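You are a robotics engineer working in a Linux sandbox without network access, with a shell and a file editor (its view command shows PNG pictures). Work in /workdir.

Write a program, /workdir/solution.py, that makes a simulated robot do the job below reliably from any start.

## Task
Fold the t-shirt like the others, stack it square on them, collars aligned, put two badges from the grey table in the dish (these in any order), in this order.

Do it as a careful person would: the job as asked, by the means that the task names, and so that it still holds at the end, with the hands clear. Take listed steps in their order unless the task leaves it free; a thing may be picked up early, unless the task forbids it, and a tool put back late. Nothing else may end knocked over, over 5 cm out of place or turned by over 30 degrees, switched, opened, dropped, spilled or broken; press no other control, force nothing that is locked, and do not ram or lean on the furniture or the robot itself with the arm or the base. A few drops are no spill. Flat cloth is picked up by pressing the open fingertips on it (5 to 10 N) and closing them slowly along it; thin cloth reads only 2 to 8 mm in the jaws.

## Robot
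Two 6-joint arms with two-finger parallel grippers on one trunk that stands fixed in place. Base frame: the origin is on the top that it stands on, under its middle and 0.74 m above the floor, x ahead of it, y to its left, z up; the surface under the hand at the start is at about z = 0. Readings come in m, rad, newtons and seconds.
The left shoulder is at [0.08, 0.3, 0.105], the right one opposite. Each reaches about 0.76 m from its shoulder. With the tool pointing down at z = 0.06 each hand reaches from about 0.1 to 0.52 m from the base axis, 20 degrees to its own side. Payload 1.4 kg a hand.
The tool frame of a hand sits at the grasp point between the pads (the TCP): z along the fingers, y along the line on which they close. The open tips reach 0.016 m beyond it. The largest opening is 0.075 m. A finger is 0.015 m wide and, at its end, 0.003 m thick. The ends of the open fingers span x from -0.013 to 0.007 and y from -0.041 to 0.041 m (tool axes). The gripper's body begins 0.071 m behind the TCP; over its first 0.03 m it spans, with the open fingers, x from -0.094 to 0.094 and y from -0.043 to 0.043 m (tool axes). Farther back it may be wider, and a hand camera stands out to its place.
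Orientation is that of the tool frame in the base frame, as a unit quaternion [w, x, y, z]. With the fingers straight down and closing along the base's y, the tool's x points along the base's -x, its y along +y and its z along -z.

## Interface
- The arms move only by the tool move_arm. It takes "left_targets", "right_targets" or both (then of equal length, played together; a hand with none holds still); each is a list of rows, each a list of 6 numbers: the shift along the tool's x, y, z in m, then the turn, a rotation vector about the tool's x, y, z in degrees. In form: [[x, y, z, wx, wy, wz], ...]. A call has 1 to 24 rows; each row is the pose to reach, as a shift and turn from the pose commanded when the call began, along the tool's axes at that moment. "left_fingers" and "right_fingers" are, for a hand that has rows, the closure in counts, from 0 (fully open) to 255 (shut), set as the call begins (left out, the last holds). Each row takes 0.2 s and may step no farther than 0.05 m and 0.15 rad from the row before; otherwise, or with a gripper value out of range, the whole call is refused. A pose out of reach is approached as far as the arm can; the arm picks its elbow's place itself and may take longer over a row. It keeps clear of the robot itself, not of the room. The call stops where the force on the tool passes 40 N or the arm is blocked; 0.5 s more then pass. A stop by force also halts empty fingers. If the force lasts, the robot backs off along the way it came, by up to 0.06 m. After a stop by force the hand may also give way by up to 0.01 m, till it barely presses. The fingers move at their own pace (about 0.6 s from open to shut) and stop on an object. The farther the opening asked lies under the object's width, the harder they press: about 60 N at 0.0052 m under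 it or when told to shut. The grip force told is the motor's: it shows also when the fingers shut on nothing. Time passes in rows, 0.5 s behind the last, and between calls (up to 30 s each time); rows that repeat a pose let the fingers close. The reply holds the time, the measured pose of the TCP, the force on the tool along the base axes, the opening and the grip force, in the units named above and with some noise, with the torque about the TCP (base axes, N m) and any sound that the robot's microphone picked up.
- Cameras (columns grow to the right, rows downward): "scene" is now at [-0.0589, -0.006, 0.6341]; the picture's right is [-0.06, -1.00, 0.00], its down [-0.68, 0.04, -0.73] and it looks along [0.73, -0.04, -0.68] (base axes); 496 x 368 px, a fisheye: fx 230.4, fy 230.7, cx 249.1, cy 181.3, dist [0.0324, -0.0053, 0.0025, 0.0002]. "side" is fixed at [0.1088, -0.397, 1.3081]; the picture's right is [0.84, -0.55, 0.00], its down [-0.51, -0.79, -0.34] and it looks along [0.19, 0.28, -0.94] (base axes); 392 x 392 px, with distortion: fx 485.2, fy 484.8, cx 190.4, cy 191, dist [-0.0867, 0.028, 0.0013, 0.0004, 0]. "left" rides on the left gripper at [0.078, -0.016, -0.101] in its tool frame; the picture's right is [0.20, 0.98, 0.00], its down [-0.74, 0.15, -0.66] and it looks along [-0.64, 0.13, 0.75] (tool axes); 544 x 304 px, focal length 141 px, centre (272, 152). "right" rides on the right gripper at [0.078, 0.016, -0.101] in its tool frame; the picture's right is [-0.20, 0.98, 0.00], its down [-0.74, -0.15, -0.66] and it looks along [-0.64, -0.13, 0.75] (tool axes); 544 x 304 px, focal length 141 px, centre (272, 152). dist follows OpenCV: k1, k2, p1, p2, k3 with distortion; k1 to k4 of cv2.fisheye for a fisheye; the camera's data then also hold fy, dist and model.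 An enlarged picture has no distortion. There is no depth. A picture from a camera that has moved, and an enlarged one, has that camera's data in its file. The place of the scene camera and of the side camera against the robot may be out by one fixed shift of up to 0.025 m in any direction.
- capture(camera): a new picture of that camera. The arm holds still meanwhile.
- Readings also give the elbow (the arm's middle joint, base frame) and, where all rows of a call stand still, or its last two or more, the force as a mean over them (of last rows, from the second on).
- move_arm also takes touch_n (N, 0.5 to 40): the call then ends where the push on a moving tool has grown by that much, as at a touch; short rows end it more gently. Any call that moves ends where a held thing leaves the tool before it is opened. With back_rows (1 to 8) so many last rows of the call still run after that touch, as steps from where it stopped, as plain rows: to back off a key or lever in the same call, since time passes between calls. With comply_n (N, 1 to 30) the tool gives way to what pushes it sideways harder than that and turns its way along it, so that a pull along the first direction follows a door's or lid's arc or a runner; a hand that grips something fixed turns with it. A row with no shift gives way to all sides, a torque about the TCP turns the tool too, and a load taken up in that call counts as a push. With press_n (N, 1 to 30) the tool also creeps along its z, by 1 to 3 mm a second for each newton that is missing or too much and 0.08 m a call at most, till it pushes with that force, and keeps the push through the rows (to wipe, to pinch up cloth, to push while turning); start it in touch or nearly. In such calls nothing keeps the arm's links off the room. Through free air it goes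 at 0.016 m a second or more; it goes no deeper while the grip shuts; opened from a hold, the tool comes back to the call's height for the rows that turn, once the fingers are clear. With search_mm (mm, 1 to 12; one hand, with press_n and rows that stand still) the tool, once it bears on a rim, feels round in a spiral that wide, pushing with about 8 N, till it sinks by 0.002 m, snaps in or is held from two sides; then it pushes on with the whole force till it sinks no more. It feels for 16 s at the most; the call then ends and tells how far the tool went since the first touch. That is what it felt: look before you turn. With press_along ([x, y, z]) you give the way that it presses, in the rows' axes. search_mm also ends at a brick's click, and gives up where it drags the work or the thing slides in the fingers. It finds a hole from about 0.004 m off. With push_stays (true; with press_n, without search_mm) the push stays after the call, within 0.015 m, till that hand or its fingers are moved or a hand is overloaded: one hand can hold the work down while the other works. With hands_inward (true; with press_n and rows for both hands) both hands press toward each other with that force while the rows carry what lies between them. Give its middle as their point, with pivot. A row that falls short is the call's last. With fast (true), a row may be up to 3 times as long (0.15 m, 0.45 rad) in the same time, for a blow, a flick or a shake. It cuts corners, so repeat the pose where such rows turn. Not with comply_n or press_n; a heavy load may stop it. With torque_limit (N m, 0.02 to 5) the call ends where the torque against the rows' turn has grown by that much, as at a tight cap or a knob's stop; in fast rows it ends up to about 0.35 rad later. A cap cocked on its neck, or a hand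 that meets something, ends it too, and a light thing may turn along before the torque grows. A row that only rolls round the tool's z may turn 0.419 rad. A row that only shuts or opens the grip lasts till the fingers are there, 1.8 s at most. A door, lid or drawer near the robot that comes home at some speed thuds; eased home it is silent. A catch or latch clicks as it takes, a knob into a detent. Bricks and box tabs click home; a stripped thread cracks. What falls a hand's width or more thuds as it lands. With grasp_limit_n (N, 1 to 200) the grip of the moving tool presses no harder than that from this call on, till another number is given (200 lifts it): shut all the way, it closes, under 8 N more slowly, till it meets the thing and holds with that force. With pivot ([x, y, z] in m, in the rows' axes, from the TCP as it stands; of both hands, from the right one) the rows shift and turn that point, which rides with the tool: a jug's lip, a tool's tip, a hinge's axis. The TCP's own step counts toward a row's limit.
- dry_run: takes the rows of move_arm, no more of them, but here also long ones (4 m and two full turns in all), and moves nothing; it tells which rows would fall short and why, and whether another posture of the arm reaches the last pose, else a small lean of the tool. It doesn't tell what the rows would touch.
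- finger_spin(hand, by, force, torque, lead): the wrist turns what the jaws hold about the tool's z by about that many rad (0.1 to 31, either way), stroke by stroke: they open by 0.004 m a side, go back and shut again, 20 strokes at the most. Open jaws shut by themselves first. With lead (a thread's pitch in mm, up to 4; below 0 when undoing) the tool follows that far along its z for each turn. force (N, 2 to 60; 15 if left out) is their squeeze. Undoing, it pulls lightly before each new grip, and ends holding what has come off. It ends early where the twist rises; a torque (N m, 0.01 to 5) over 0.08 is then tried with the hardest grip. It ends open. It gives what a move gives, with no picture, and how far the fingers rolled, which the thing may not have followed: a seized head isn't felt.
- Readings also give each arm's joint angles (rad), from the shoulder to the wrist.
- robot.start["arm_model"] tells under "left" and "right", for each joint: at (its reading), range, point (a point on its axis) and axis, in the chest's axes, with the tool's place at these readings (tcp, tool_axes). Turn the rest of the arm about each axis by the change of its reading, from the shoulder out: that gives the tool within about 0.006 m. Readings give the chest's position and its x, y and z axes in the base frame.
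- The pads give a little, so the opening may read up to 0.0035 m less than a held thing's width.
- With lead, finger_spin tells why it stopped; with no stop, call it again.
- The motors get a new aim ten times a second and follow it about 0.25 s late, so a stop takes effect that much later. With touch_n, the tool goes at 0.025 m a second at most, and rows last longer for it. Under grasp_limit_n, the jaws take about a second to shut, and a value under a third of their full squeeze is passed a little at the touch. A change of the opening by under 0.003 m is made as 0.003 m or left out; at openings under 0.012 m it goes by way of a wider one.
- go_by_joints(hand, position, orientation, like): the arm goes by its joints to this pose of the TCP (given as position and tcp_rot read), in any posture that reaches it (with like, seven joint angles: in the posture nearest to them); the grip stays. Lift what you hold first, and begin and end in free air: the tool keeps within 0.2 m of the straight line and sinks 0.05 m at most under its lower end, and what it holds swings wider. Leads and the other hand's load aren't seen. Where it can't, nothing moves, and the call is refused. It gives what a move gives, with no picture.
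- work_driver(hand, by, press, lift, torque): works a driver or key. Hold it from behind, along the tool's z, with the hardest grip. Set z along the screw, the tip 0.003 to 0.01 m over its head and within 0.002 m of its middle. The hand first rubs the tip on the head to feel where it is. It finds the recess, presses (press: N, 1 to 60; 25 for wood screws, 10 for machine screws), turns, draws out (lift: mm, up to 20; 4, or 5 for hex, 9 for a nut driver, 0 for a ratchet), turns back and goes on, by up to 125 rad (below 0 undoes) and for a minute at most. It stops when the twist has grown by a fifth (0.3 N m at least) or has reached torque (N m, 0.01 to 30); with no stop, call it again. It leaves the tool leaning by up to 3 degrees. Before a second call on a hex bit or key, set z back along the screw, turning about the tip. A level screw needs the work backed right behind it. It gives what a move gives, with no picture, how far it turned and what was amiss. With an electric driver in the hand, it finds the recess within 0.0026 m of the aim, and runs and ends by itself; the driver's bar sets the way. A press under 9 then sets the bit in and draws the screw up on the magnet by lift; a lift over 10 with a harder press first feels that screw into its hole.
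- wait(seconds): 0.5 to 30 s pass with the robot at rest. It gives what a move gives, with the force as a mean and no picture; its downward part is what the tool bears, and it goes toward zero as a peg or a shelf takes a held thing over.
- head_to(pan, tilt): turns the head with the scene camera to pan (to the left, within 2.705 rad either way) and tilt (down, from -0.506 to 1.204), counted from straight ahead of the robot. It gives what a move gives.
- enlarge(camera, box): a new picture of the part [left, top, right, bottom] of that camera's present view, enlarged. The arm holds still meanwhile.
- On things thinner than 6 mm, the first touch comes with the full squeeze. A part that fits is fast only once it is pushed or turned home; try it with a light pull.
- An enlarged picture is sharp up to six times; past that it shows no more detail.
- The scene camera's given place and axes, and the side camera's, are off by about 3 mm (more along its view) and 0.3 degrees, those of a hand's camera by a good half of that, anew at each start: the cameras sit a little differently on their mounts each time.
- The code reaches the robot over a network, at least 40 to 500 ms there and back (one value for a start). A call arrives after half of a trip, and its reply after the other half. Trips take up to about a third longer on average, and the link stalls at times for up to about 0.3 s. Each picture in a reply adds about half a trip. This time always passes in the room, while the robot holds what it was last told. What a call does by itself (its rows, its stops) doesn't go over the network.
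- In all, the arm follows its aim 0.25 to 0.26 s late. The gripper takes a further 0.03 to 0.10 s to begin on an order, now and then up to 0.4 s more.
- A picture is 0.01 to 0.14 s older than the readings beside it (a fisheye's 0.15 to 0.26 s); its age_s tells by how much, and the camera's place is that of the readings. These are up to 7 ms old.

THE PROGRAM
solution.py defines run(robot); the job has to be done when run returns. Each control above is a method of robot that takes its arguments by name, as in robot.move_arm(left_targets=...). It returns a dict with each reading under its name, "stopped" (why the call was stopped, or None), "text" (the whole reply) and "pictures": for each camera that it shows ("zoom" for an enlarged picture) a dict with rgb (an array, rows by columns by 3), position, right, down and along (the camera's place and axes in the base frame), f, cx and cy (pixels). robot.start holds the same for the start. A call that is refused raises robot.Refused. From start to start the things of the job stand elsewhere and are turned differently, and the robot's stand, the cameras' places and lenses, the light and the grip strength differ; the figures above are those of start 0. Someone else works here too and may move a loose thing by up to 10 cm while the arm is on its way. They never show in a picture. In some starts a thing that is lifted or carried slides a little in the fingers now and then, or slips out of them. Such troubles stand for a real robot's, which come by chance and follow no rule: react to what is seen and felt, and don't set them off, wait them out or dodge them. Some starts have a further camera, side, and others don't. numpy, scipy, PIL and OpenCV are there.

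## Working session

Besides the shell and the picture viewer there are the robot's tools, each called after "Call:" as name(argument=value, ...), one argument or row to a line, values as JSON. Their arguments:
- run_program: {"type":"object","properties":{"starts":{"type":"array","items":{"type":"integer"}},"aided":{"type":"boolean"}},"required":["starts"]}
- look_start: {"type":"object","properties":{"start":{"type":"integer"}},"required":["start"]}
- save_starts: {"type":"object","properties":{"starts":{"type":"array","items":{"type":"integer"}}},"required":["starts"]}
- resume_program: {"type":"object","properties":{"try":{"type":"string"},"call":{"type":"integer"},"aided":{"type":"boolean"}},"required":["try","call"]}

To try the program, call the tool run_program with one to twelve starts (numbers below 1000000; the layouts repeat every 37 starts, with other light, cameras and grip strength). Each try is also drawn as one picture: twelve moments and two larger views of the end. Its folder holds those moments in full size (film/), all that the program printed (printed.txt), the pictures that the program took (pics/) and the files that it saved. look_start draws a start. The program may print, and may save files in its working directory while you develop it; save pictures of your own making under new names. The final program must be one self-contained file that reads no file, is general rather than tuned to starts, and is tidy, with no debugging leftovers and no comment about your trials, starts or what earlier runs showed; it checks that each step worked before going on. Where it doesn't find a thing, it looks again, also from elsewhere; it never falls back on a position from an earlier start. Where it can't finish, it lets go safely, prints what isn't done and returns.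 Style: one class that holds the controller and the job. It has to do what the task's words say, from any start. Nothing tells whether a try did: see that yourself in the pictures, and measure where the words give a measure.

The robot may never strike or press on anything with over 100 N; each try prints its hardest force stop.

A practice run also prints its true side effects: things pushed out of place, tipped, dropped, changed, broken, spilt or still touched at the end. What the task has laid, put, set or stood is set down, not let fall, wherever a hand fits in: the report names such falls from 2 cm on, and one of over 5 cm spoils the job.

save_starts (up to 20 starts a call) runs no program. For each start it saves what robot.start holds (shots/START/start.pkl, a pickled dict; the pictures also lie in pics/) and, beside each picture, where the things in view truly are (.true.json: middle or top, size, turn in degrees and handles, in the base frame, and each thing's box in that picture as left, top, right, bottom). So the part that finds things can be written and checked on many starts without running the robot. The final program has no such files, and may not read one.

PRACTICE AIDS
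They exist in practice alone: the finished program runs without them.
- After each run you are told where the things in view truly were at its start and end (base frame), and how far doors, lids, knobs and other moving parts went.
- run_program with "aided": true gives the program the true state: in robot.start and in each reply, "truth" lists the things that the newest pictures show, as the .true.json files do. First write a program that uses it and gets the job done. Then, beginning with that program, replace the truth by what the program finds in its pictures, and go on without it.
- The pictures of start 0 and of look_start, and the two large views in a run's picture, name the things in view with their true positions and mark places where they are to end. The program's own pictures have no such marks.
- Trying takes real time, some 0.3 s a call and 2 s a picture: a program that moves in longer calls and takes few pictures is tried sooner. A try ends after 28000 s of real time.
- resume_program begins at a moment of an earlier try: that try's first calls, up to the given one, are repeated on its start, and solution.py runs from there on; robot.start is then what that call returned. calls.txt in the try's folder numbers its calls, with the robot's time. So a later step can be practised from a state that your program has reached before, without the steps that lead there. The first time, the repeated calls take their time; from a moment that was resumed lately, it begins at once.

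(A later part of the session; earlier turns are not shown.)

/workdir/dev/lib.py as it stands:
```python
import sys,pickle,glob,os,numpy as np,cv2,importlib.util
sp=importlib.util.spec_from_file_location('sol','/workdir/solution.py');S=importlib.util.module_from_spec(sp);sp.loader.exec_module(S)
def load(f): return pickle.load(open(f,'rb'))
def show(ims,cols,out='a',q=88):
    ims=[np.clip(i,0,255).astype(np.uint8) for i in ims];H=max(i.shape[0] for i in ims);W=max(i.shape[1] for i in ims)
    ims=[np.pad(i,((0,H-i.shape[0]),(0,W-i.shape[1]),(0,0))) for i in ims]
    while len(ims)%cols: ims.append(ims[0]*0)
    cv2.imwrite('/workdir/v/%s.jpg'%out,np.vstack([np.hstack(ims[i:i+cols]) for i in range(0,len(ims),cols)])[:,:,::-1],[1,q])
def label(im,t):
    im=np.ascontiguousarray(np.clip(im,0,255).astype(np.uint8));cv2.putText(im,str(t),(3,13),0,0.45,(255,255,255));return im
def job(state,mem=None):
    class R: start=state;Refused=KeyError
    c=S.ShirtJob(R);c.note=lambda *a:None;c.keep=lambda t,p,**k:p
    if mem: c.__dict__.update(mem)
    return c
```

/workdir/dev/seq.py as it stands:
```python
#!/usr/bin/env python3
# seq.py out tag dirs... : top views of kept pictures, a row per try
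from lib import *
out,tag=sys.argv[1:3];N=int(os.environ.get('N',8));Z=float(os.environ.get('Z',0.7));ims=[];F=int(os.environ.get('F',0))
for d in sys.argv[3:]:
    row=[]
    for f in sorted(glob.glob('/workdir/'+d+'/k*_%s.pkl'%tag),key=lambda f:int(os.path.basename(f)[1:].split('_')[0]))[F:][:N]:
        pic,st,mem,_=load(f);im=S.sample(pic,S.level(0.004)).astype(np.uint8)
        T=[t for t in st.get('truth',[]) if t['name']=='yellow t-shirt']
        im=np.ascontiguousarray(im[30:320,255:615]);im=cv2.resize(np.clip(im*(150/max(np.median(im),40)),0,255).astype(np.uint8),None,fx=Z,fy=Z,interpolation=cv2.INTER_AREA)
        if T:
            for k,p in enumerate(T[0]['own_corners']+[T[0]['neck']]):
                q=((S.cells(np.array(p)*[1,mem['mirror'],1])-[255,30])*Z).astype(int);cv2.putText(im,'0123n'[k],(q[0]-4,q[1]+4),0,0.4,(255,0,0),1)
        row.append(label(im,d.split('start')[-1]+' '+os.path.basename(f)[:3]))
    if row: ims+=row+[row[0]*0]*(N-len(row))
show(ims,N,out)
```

Call:
run_program(
  starts=[0,1,22,23,7,4,2,9,20,34,21,25],
  aided=true,
)

```text
start 0: the program ran to its end; ended at 320 s after 197 calls; force stops 0; side effects: badge dish was pushed out of place; picture: runs/042_start0/film.png
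truly, at the start (base frame, m): yellow t-shirt middle [0.4, 0.068, 0.022], its own corners (two of the hem, then the upper outer ends) [[0.444, 0.102, 0.003], [0.397, 0.061, 0.002], [0.353, 0.12, 0.001], [0.47, -0.034, 0.002]], the middle of its top edge [0.363, 0.023, 0.002], 22% lying open; badge middle [0.407, -0.086, 0.008], turned -54.0 degrees; badge dish top [0.437, -0.217, 0.004], turned -8.0 degrees; badge middle [0.422, -0.382, 0.008], turned -63.0 degrees; dish middle [0.437, -0.217, 0.015], turned -8.0 degrees; folded yellow t-shirt middle [0.349, 0.475, 0.052], turned 111.0 degrees; folded yellow t-shirt middle [0.345, 0.471, 0.031], turned 112.0 degrees; folded yellow t-shirt middle [0.348, 0.476, 0.01], turned 109.0 degrees
truly, at the end (base frame, m): yellow t-shirt middle [0.339, -0.073, 0.02], its own corners (two of the hem, then the upper outer ends) [[0.399, -0.099, 0.018], [0.348, -0.044, 0.033], [0.305, -0.005, 0.018], [0.357, -0.189, 0.001]], the middle of its top edge [0.239, -0.053, 0.002], 27% lying open; badge middle [0.509, -0.339, 0.008], turned 177.0 degrees; badge dish top [0.251, -0.388, 0.004], turned -1.0 degrees; badge middle [0.422, -0.382, 0.008], turned -63.0 degrees; folded yellow t-shirt middle [0.349, 0.475, 0.052], turned 111.0 degrees; folded yellow t-shirt middle [0.345, 0.471, 0.031], turned 112.0 degrees; folded yellow t-shirt middle [0.348, 0.476, 0.01], turned 109.0 degrees; dish middle [0.251, -0.388, 0.015], turned -1.0 degrees

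start 1: the program ran to its end; ended at 290 s after 174 calls; force stops 0; side effects: badge dish was pushed out of place; picture: runs/042_start1/film.png
truly, at the start (base frame, m): yellow t-shirt middle [0.327, 0.207, 0.022], its own corners (two of the hem, then the upper outer ends) [[0.366, 0.247, 0.003], [0.325, 0.2, 0.002], [0.274, 0.253, 0.001], [0.409, 0.115, 0.001]], the middle of its top edge [0.296, 0.158, 0.002], 21% lying open; badge middle [0.219, -0.21, 0.008], turned 29.0 degrees; badge dish top [0.24, -0.051, 0.004], turned -53.0 degrees; badge middle [0.348, -0.262, 0.008], turned 105.0 degrees; dish middle [0.24, -0.051, 0.015], turned -53.0 degrees; folded yellow t-shirt middle [0.286, 0.646, 0.052], turned 63.0 degrees; folded yellow t-shirt middle [0.281, 0.64, 0.031], turned 64.0 degrees; folded yellow t-shirt middle [0.289, 0.643, 0.01], turned 62.0 degrees
truly, at the end (base frame, m): yellow t-shirt middle [0.309, 0.007, 0.005], its own corners (two of the hem, then the upper outer ends) [[0.386, 0.269, 0.006], [0.237, 0.084, 0.016], [0.183, -0.136, 0.025], [0.564, -0.019, 0.006]], the middle of its top edge [0.353, -0.172, 0.002], 84% lying open; badge middle [0.384, -0.279, 0.008], turned 178.0 degrees; badge dish top [0.274, -0.311, 0.004], turned -92.0 degrees; badge middle [0.478, -0.277, 0.008], turned -2.0 degrees; dish middle [0.274, -0.311, 0.015], turned -92.0 degrees; folded yellow t-shirt middle [0.281, 0.64, 0.031], turned 64.0 degrees; folded yellow t-shirt middle [0.286, 0.646, 0.052], turned 63.0 degrees; folded yellow t-shirt middle [0.289, 0.643, 0.01], turned 62.0 degrees

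start 22: the program ran to its end; ended at 295 s after 159 calls; force stops 0; side effects: badge dish was pushed out of place; picture: runs/042_start22/film.png
truly, at the start (base frame, m): yellow t-shirt middle [0.265, 0.252, 0.022], its own corners (two of the hem, then the upper outer ends) [[0.319, 0.267, 0.003], [0.26, 0.247, 0.002], [0.242, 0.319, 0.001], [0.29, 0.132, 0.002]], the middle of its top edge [0.214, 0.225, 0.002], 22% lying open; badge middle [0.395, -0.319, 0.008], turned 12.0 degrees; badge dish top [0.232, 0.015, 0.004], turned -76.0 degrees; badge middle [0.222, -0.165, 0.008], turned 137.0 degrees; dish middle [0.232, 0.015, 0.015], turned -76.0 degrees; folded yellow t-shirt middle [0.228, 0.61, 0.052], turned 63.0 degrees; folded yellow t-shirt middle [0.223, 0.604, 0.031], turned 64.0 degrees; folded yellow t-shirt middle [0.231, 0.607, 0.01], turned 61.0 degrees
truly, at the end (base frame, m): yellow t-shirt middle [0.295, 0.037, 0.011], its own corners (two of the hem, then the upper outer ends) [[0.416, 0.043, 0.011], [0.261, 0.277, 0.015], [0.497, 0.112, 0.005], [0.164, -0.158, 0.028]], the middle of its top edge [0.322, -0.063, 0.002], 48% lying open; badge middle [0.478, -0.278, 0.008], turned -177.0 degrees; badge dish top [0.279, -0.312, 0.004], turned -88.0 degrees; badge middle [0.395, -0.319, 0.008], turned 12.0 degrees; dish middle [0.279, -0.312, 0.015], turned -88.0 degrees; folded yellow t-shirt middle [0.223, 0.604, 0.031], turned 64.0 degrees; folded yellow t-shirt middle [0.228, 0.61, 0.052], turned 63.0 degrees; folded yellow t-shirt middle [0.231, 0.607, 0.01], turned 61.0 degrees

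start 23: the program ran to its end; ended at 257 s after 174 calls; force stops 0; side effects: badge dish was pushed out of place; picture: runs/042_start23/film.png
truly, at the start (base frame, m): yellow t-shirt middle [0.364, 0.117, 0.022], its own corners (two of the hem, then the upper outer ends) [[0.419, 0.117, 0.003], [0.358, 0.113, 0.002], [0.359, 0.187, 0.001], [0.356, -0.006, 0.002]], the middle of its top edge [0.307, 0.104, 0.002], 22% lying open; badge middle [0.412, -0.217, 0.008], turned -53.0 degrees; badge dish top [0.212, -0.242, 0.004], turned 65.0 degrees; badge middle [0.424, -0.029, 0.008], turned -94.0 degrees; dish middle [0.212, -0.242, 0.015], turned 65.0 degrees; folded yellow t-shirt middle [0.331, 0.506, 0.052], turned 83.0 degrees; folded yellow t-shirt middle [0.325, 0.506, 0.031], turned 85.0 degrees; folded yellow t-shirt middle [0.332, 0.513, 0.01], turned 82.0 degrees
truly, at the end (base frame, m): yellow t-shirt middle [0.343, 0.006, 0.005], its own corners (two of the hem, then the upper outer ends) [[0.295, 0.137, 0.002], [0.12, 0.129, 0.004], [0.18, -0.188, 0.007], [0.581, 0.042, -0.045]], the middle of its top edge [0.438, -0.158, 0.002], 83% lying open; badge middle [0.424, -0.35, 0.008], turned -179.0 degrees; badge dish top [0.252, -0.387, 0.004], turned 92.0 degrees; badge middle [0.488, -0.42, 0.008], turned 2.0 degrees; dish middle [0.252, -0.387, 0.015], turned 92.0 degrees; folded yellow t-shirt middle [0.325, 0.506, 0.031], turned 85.0 degrees; folded yellow t-shirt middle [0.331, 0.506, 0.052], turned 83.0 degrees; folded yellow t-shirt middle [0.332, 0.513, 0.01], turned 82.0 degrees

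start 7: the program ran to its end; ended at 383 s after 215 calls; force stops 0; side effects: badge dish was pushed out of place; picture: runs/042_start7/film.png
truly, at the start (base frame, m): yellow t-shirt middle [0.349, 0.276, 0.022], its own corners (two of the hem, then the upper outer ends) [[0.401, 0.298, 0.003], [0.345, 0.271, 0.002], [0.318, 0.339, 0.001], [0.391, 0.16, 0.002]], the middle of its top edge [0.303, 0.242, 0.002], 22% lying open; badge middle [0.093, -0.151, 0.008], turned -71.0 degrees; badge dish top [0.396, -0.051, 0.004], turned 149.0 degrees; badge middle [0.303, -0.264, 0.008], turned 81.0 degrees; folded yellow t-shirt middle [0.337, 0.521, 0.052], turned 113.0 degrees; folded yellow t-shirt middle [0.334, 0.518, 0.031], turned 114.0 degrees; folded yellow t-shirt middle [0.336, 0.524, 0.01], turned 111.0 degrees; dish middle [0.396, -0.051, 0.015], turned 149.0 degrees
truly, at the end (base frame, m): yellow t-shirt middle [0.368, 0.07, 0.006], its own corners (two of the hem, then the upper outer ends) [[0.194, -0.088, 0.016], [0.188, 0.19, 0.034], [0.449, 0.24, 0.004], [0.504, -0.152, 0.006]], the middle of its top edge [0.565, 0.099, -0.005], 84% lying open; badge middle [0.392, -0.278, 0.008], turned -175.0 degrees; badge dish top [0.268, -0.311, 0.004], turned -177.0 degrees; badge middle [0.481, -0.277, 0.008], turned 5.0 degrees; dish middle [0.268, -0.311, 0.015], turned -177.0 degrees; folded yellow t-shirt middle [0.334, 0.518, 0.031], turned 114.0 degrees; folded yellow t-shirt middle [0.337, 0.521, 0.052], turned 113.0 degrees; folded yellow t-shirt middle [0.336, 0.524, 0.01], turned 111.0 degrees

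start 4: the program ran to its end; ended at 263 s after 166 calls; force stops 0; side effects: badge dish was pushed out of place; picture: runs/042_start4/film.png
truly, at the start (base frame, m): yellow t-shirt middle [0.37, 0.205, 0.022], its own corners (two of the hem, then the upper outer ends) [[0.417, 0.235, 0.003], [0.367, 0.199, 0.002], [0.329, 0.262, 0.001], [0.428, 0.097, 0.002]], the middle of its top edge [0.329, 0.164, 0.002], 22% lying open; badge middle [0.48, -0.273, 0.008], turned -92.0 degrees; badge dish top [0.318, -0.099, 0.004], turned -15.0 degrees; badge middle [0.515, -0.119, 0.008], turned -73.0 degrees; folded yellow t-shirt middle [0.366, 0.505, 0.052], turned 120.0 degrees; folded yellow t-shirt middle [0.364, 0.503, 0.031], turned 121.0 degrees; dish middle [0.318, -0.099, 0.015], turned -15.0 degrees; folded yellow t-shirt middle [0.366, 0.511, 0.01], turned 118.0 degrees
truly, at the end (base frame, m): yellow t-shirt middle [0.261, 0.023, 0.017], its own corners (two of the hem, then the upper outer ends) [[0.232, -0.154, 0.005], [0.226, -0.088, 0.01], [0.239, 0.145, 0.001], [0.441, 0.055, 0.002]], the middle of its top edge [0.214, 0.154, 0.01], 39% lying open; badge middle [0.485, -0.331, 0.008], turned 173.0 degrees; badge dish top [0.265, -0.374, 0.004], turned -6.0 degrees; badge middle [0.391, -0.334, 0.008], turned -6.0 degrees; dish middle [0.265, -0.374, 0.015], turned -6.0 degrees; folded yellow t-shirt middle [0.364, 0.503, 0.031], turned 121.0 degrees; folded yellow t-shirt middle [0.366, 0.505, 0.052], turned 120.0 degrees; folded yellow t-shirt middle [0.366, 0.511, 0.01], turned 118.0 degrees

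start 2: the program ran to its end; ended at 187 s after 108 calls; force stops 0; side effects: shirt pile was pushed out of place; picture: runs/042_start2/film.png
truly, at the start (base frame, m): yellow t-shirt middle [0.424, -0.139, 0.022], its own corners (two of the hem, then the upper outer ends) [[0.479, -0.13, 0.003], [0.419, -0.143, 0.002], [0.409, -0.07, 0.001], [0.436, -0.261, 0.002]], the middle of its top edge [0.371, -0.16, 0.002], 22% lying open; badge middle [0.214, -0.575, 0.008], turned -122.0 degrees; badge dish top [0.007, -0.527, 0.004], turned 41.0 degrees; badge middle [0.539, -0.418, 0.008], turned 176.0 degrees; folded yellow t-shirt middle [0.382, 0.147, 0.052], turned 79.0 degrees; folded yellow t-shirt middle [0.376, 0.15, 0.031], turned 80.0 degrees; dish middle [0.007, -0.527, 0.015], turned 41.0 degrees; folded yellow t-shirt middle [0.383, 0.154, 0.01], turned 78.0 degrees
truly, at the end (base frame, m): yellow t-shirt middle [0.369, -0.013, 0.009], its own corners (two of the hem, then the upper outer ends) [[0.189, -0.111, 0.004], [0.167, 0.065, 0.004], [0.499, 0.1, 0.027], [0.44, -0.089, 0.013]], the middle of its top edge [0.561, -0.04, 0.002], 61% lying open; badge middle [0.214, -0.575, 0.008], turned -122.0 degrees; badge dish top [0.007, -0.527, 0.004], turned 41.0 degrees; badge middle [0.539, -0.418, 0.008], turned 176.0 degrees; folded yellow t-shirt middle [0.28, 0.281, 0.031], turned 90.0 degrees; folded yellow t-shirt middle [0.285, 0.281, 0.01], turned 89.0 degrees; folded yellow t-shirt middle [0.286, 0.284, 0.052], turned 88.0 degrees

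start 9: the program ran to its end; ended at 222 s after 154 calls; force stops 1, the hardest at 40 N; side effects: shirt pile was pushed out of place; picture: runs/042_start9/film.png
truly, at the start (base frame, m): yellow t-shirt middle [0.399, -0.103, 0.022], its own corners (two of the hem, then the upper outer ends) [[0.452, -0.084, 0.003], [0.395, -0.108, 0.002], [0.372, -0.038, 0.001], [0.432, -0.221, 0.002]], the middle of its top edge [0.35, -0.133, 0.002], 22% lying open; badge middle [0.154, -0.676, 0.008], turned 17.0 degrees; badge dish top [0.039, -0.483, 0.004], turned 168.0 degrees; badge middle [0.428, -0.451, 0.008], turned -17.0 degrees; folded yellow t-shirt middle [0.4, 0.265, 0.052], turned 58.0 degrees; folded yellow t-shirt middle [0.395, 0.26, 0.031], turned 59.0 degrees; folded yellow t-shirt middle [0.403, 0.262, 0.01], turned 57.0 degrees; dish middle [0.039, -0.483, 0.015], turned 168.0 degrees
truly, at the end (base frame, m): yellow t-shirt middle [0.37, -0.047, 0.007], its own corners (two of the hem, then the upper outer ends) [[0.15, -0.185, 0.019], [0.177, 0.086, 0.019], [0.516, 0.077, 0.017], [0.454, -0.229, 0.006]], the middle of its top edge [0.566, -0.057, 0.002], 80% lying open; badge middle [0.154, -0.676, 0.008], turned 17.0 degrees; badge dish top [0.039, -0.483, 0.004], turned 168.0 degrees; badge middle [0.428, -0.451, 0.008], turned -17.0 degrees; folded yellow t-shirt middle [0.272, 0.287, 0.052], turned 93.0 degrees; folded yellow t-shirt middle [0.264, 0.286, 0.031], turned 93.0 degrees; folded yellow t-shirt middle [0.269, 0.286, 0.01], turned 90.0 degrees; dish middle [0.039, -0.483, 0.015], turned 168.0 degrees

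start 20: the program ran to its end; ended at 200 s after 124 calls; force stops 0; side effects: shirt pile was pushed out of place; picture: runs/042_start20/film.png
truly, at the start (base frame, m): yellow t-shirt middle [0.289, -0.139, 0.022], its own corners (two of the hem, then the upper outer ends) [[0.34, -0.116, 0.003], [0.285, -0.145, 0.002], [0.257, -0.077, 0.001], [0.332, -0.254, 0.002]], the middle of its top edge [0.243, -0.174, 0.002], 22% lying open; badge middle [0.285, -0.534, 0.008], turned -165.0 degrees; badge dish top [0.104, -0.546, 0.004], turned -5.0 degrees; badge middle [0.455, -0.304, 0.008], turned -90.0 degrees; dish middle [0.104, -0.546, 0.015], turned -5.0 degrees; folded yellow t-shirt middle [0.292, 0.211, 0.052], turned 90.0 degrees; folded yellow t-shirt middle [0.284, 0.205, 0.031], turned 92.0 degrees; folded yellow t-shirt middle [0.292, 0.213, 0.01], turned 89.0 degrees; fire extinguisher middle [0.751, 0.409, 0.07], turned 0.0 degrees
truly, at the end (base frame, m): yellow t-shirt middle [0.319, -0.013, 0.008], its own corners (two of the hem, then the upper outer ends) [[0.14, -0.089, 0.021], [0.111, 0.108, 0.015], [0.454, 0.036, 0.013], [0.422, -0.016, 0.018]], the middle of its top edge [0.507, -0.062, 0.002], 62% lying open; badge middle [0.436, -0.383, 0.008], turned 177.0 degrees; badge dish top [0.104, -0.546, 0.004], turned -5.0 degrees; badge middle [0.285, -0.534, 0.008], turned -165.0 degrees; folded yellow t-shirt middle [0.294, 0.286, 0.052], turned 83.0 degrees; folded yellow t-shirt middle [0.289, 0.288, 0.031], turned 84.0 degrees; folded yellow t-shirt middle [0.294, 0.288, 0.01], turned 82.0 degrees

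start 34: the program ran to its end; ended at 194 s after 132 calls; force stops 0; side effects: none; picture: runs/042_start34/film.png
truly, at the start (base frame, m): yellow t-shirt middle [0.311, -0.186, 0.022], its own corners (two of the hem, then the upper outer ends) [[0.364, -0.17, 0.003], [0.306, -0.191, 0.002], [0.287, -0.12, 0.001], [0.338, -0.306, 0.002]], the middle of its top edge [0.26, -0.214, 0.002], 22% lying open; badge middle [0.397, -0.503, 0.008], turned 148.0 degrees; badge dish top [0.072, -0.529, 0.004], turned 22.0 degrees; badge middle [0.393, -0.348, 0.008], turned 13.0 degrees; dish middle [0.072, -0.529, 0.015], turned 22.0 degrees; folded yellow t-shirt middle [0.264, 0.234, 0.052], turned 90.0 degrees; folded yellow t-shirt middle [0.256, 0.229, 0.031], turned 91.0 degrees; folded yellow t-shirt middle [0.264, 0.237, 0.01], turned 89.0 degrees; fire extinguisher middle [0.801, 0.359, 0.07], turned 0.0 degrees
truly, at the end (base frame, m): yellow t-shirt middle [0.296, -0.064, 0.006], its own corners (two of the hem, then the upper outer ends) [[0.43, 0.126, 0.007], [0.552, -0.144, 0.004], [0.337, -0.141, 0.01], [0.182, 0.105, 0.031]], the middle of its top edge [0.247, -0.13, 0.018], 69% lying open; badge middle [0.397, -0.503, 0.008], turned 148.0 degrees; badge dish top [0.072, -0.529, 0.004], turned 22.0 degrees; badge middle [0.393, -0.348, 0.008], turned 13.0 degrees; folded yellow t-shirt middle [0.261, 0.227, 0.031], turned 87.0 degrees; folded yellow t-shirt middle [0.267, 0.242, 0.052], turned 85.0 degrees; folded yellow t-shirt middle [0.268, 0.253, 0.01], turned 84.0 degrees; dish middle [0.072, -0.529, 0.015], turned 22.0 degrees

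start 21: the program ran to its end; ended at 296 s after 182 calls; force stops 0; side effects: badge dish was pushed out of place; picture: runs/042_start21/film.png
truly, at the start (base frame, m): yellow t-shirt middle [0.235, -0.192, 0.022], its own corners (two of the hem, then the upper outer ends) [[0.188, -0.221, 0.003], [0.238, -0.186, 0.002], [0.275, -0.249, 0.001], [0.177, -0.083, 0.002]], the middle of its top edge [0.276, -0.151, 0.002], 22% lying open; badge middle [0.112, 0.069, 0.008], turned 140.0 degrees; badge dish top [0.434, 0.166, 0.004], turned 101.0 degrees; badge middle [0.278, 0.271, 0.008], turned 132.0 degrees; dish middle [0.434, 0.166, 0.015], turned 101.0 degrees; folded yellow t-shirt middle [0.175, -0.559, 0.052], turned -71.0 degrees; folded yellow t-shirt middle [0.179, -0.554, 0.031], turned -70.0 degrees; folded yellow t-shirt middle [0.176, -0.559, 0.01], turned -72.0 degrees
truly, at the end (base frame, m): yellow t-shirt middle [0.376, -0.052, 0.006], its own corners (two of the hem, then the upper outer ends) [[0.196, -0.206, 0.019], [0.169, 0.095, 0.027], [0.474, 0.171, 0.004], [0.499, -0.211, 0.008]], the middle of its top edge [0.58, -0.06, 0.003], 85% lying open; badge middle [0.383, 0.28, 0.008], turned 173.0 degrees; badge dish top [0.28, 0.318, 0.004], turned 88.0 degrees; badge middle [0.468, 0.32, 0.008], turned 178.0 degrees; dish middle [0.28, 0.318, 0.015], turned 88.0 degrees; folded yellow t-shirt middle [0.179, -0.554, 0.031], turned -70.0 degrees; folded yellow t-shirt middle [0.175, -0.559, 0.052], turned -71.0 degrees; folded yellow t-shirt middle [0.176, -0.559, 0.01], turned -72.0 degrees

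start 25: the program ran to its end; ended at 319 s after 167 calls; force stops 0; side effects: badge dish was pushed out of place; picture: runs/042_start25/film.png
truly, at the start (base frame, m): yellow t-shirt middle [0.214, -0.187, 0.022], its own corners (two of the hem, then the upper outer ends) [[0.158, -0.194, 0.003], [0.219, -0.183, 0.002], [0.226, -0.256, 0.001], [0.206, -0.064, 0.002]], the middle of its top edge [0.268, -0.168, 0.002], 22% lying open; badge middle [0.338, 0.254, 0.008], turned -133.0 degrees; badge dish top [0.53, 0.221, 0.004], turned 99.0 degrees; badge middle [0.114, 0.078, 0.008], turned 153.0 degrees; folded yellow t-shirt middle [0.274, -0.363, 0.052], turned -78.0 degrees; folded yellow t-shirt middle [0.279, -0.352, 0.031], turned -77.0 degrees; folded yellow t-shirt middle [0.276, -0.359, 0.01], turned -80.0 degrees; dish middle [0.53, 0.221, 0.015], turned 99.0 degrees
truly, at the end (base frame, m): yellow t-shirt middle [0.311, -0.064, 0.015], its own corners (two of the hem, then the upper outer ends) [[0.443, 0.034, 0.002], [0.3, 0.142, 0.007], [0.33, -0.172, 0.023], [0.303, -0.116, 0.038]], the middle of its top edge [0.339, -0.155, 0.002], 37% lying open; badge middle [0.371, 0.351, 0.008], turned 176.0 degrees; badge dish top [0.253, 0.38, 0.004], turned 85.0 degrees; badge middle [0.463, 0.352, 0.008], turned 174.0 degrees; dish middle [0.253, 0.38, 0.015], turned 85.0 degrees; folded yellow t-shirt middle [0.274, -0.363, 0.052], turned -78.0 degrees; folded yellow t-shirt middle [0.279, -0.352, 0.031], turned -77.0 degrees; folded yellow t-shirt middle [0.276, -0.359, 0.01], turned -80.0 degrees
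```

```bash
cd /workdir/dev; N=8 python3 seq.py a shirt runs/042_start{0,1,22,23,7,4}; N=8 python3 seq.py b shirt runs/042_start{2,9,20,34,21,25}; cd ..; for s in 0 1 22 23 7 4 2 9 20 34 21 25; do echo == $s $(grep -E "pair.*True" runs/042_start$s/log.txt | sed -E 's/.*\] ([a-z ]*) True ([0-9]*)/\1@\2,/'); grep -E "trouble|failed|no side|\] side|strip|folded|stop" runs/042_start$s/log.txt | cut -c1-200; done
```

```text
== 0 new left@75, new left@94, hem@111, hem@133,
[   71|   97| 49] stop r p[0.251, -0.335, 0.034] f[-1.1, -0.3, 2.9] gap0.0020
[  225| 1241|148] unfolded 148
[  225| 1243|150] side -1 ('right', 'left') [[0.325, 0.14], [0.121, 0.134]]
[  251| 1412|162] side 1 ('left', 'right') [[0.359, 0.156], [0.091, 0.157]]
[  275| 1576|173] strip [0.319, -0.082, 0.0] -0.01 0.34 0.195 [[-0.028, 0.089], [-0.061, 0.095], [-0.092, 0.096], [-0.09, 0.097], [-0.059, 0.096]]
[  307| 1725|190] folded [0.324, -0.083, 0.0] 0.0 0.204 0.201 0.927 0.006 [0.046, 0.021] 0.08299999684095383 [[0.4, -0.1, 0.02], [0.35, -0.04, 0.03], [0.3, -0.0, 0.02], [0.36, -0.19, 0.0], [0.24, -0.0
[  320| 1739|197] stop l p[0.337, 0.584, 0.129] f[-3.8, -3.5, -2.3] gap0.0748
[  320| 1739|197] failed the arm stopped: stopped in row 14 (left hand): the arm was blocked (forearm on something outside); the commanded pose is now the measured one
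== 1 new left@82, new left@112, new left@142, new right@157,
[  149|  442| 95] trouble the fingers caught no cloth
[  201|  749|125] trouble the fingers caught no cloth
[  290| 1306|174] failed the shirt could not be laid flat
== 22 new left@67, new right@82, hem@101, new left@118, new right@133, new left@148,
[  295| 1810|159] failed the shirt could not be laid flat
== 23 new left@82, new right@97, new left@112, new right@129, hem@144, side@163,
[  233| 1307|163] pair [0.174, -0.15, -0.674] [0.489, -0.22, 0.37] side True 163
[  257| 1486|174] failed the shirt could not be laid flat
== 7 new left@117, new right@132, hem@153, new left@171, new right@188, hem@203,
[   98|  109| 62] stop r p[0.357, -0.24, 0.056] f[0.5, -0.1, 0.7] gap0.0000
[   98|  109| 62] the arm stopped: stopped in row 7 (right hand): the held thing left the tool; the commanded pose is now the measured one
[  143|  184| 94] stop r p[0.271, -0.364, 0.044] f[-3.0, 0.3, 1.3] gap0.0019
[  145|  187| 95] stop r p[0.27, -0.364, 0.044] f[-1.4, 1.1, 1.6] gap0.0019
[  383| 1819|215] failed the shirt could not be laid flat
== 4 new left@82, new right@97, new left@112, new right@127, new left@155,
[   60|   72| 49] stop r p[0.389, -0.333, 0.028] f[-1.9, 0.1, 1.8] gap0.0330
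[  200| 1053|137] trouble the cloth slipped out of the fingers
[  263| 1637|166] failed the shirt could not be laid flat
== 2 new left@50, new right@65, hem@82,
[  167|  946| 98] unfolded 98
[  167|  948|100] side -1 ('right', 'left') [[0.325, 0.167], [0.037, 0.138]]
[  187| 1087|108] failed the arm fell short
== 9 new left@62, new right@81, sleeves@100, hem@119, hem@135, hem@149,
[  209| 1290|142] stop l p[0.184, 0.112, 0.03] f[0.0, -0.1, 0.2] gap0.0525
[  209| 1290|142] trouble the arm stopped: stopped in row 1 (left hand): the force on the tool passed its limit at 40 N (the readings are from after the stop); the commanded pose is now the measured o
stops so far: 1, the hardest at 40 N
[  221| 1338|152] trouble the arm fell short
stops so far: 1, the hardest at 40 N
[  222| 1339|154] failed the arm fell short
== 20 new left@60, new right@81, hem@98,
[  180| 1041|114] unfolded 114
[  180| 1043|116] side -1 ('right', 'left') [[0.329, 0.22], [0.049, 0.143]]
[  200| 1148|124] failed the arm fell short
== 34 new left@30, new right@51, side@70, new left@85, new right@100, new left@121,
[   96|  740| 69] pair [0.222, -0.19, -0.428] [0.126, 0.074, -1.341] side False 69
[   96|  740| 70] pair [0.283, 0.082, 3.053] [0.466, -0.056, 1.494] side True 70
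[  194| 1543|132] failed the shirt could not be laid flat
== 21 new left@82, new right@97, side@122, new left@137, new right@152, hem@171,
[  180|  887|121] pair [0.376, -0.183, 0.285] [0.582, 0.057, 1.412] side False 121
[  180|  887|122] pair [0.217, 0.227, 3.789] [0.148, -0.094, -1.136] side True 122
[  296| 1675|182] failed the shirt could not be laid flat
== 25 new left@82, new right@97, hem@112, new left@127, new right@142, new left@157,
[  312| 1614|163] stop l p[0.494, 0.117, 0.1] f[0.1, 1.0, -0.1] gap0.0033 r p[0.277, -0.2, 0.105] f[0.9, 0.2, 0.3] gap0.0009
[  312| 1614|163] trouble the arm stopped: stopped in row 3 (left hand): the held thing left the tool; the commanded pose is now the measured one
[  319| 1663|167] failed the shirt could not be laid flat
```

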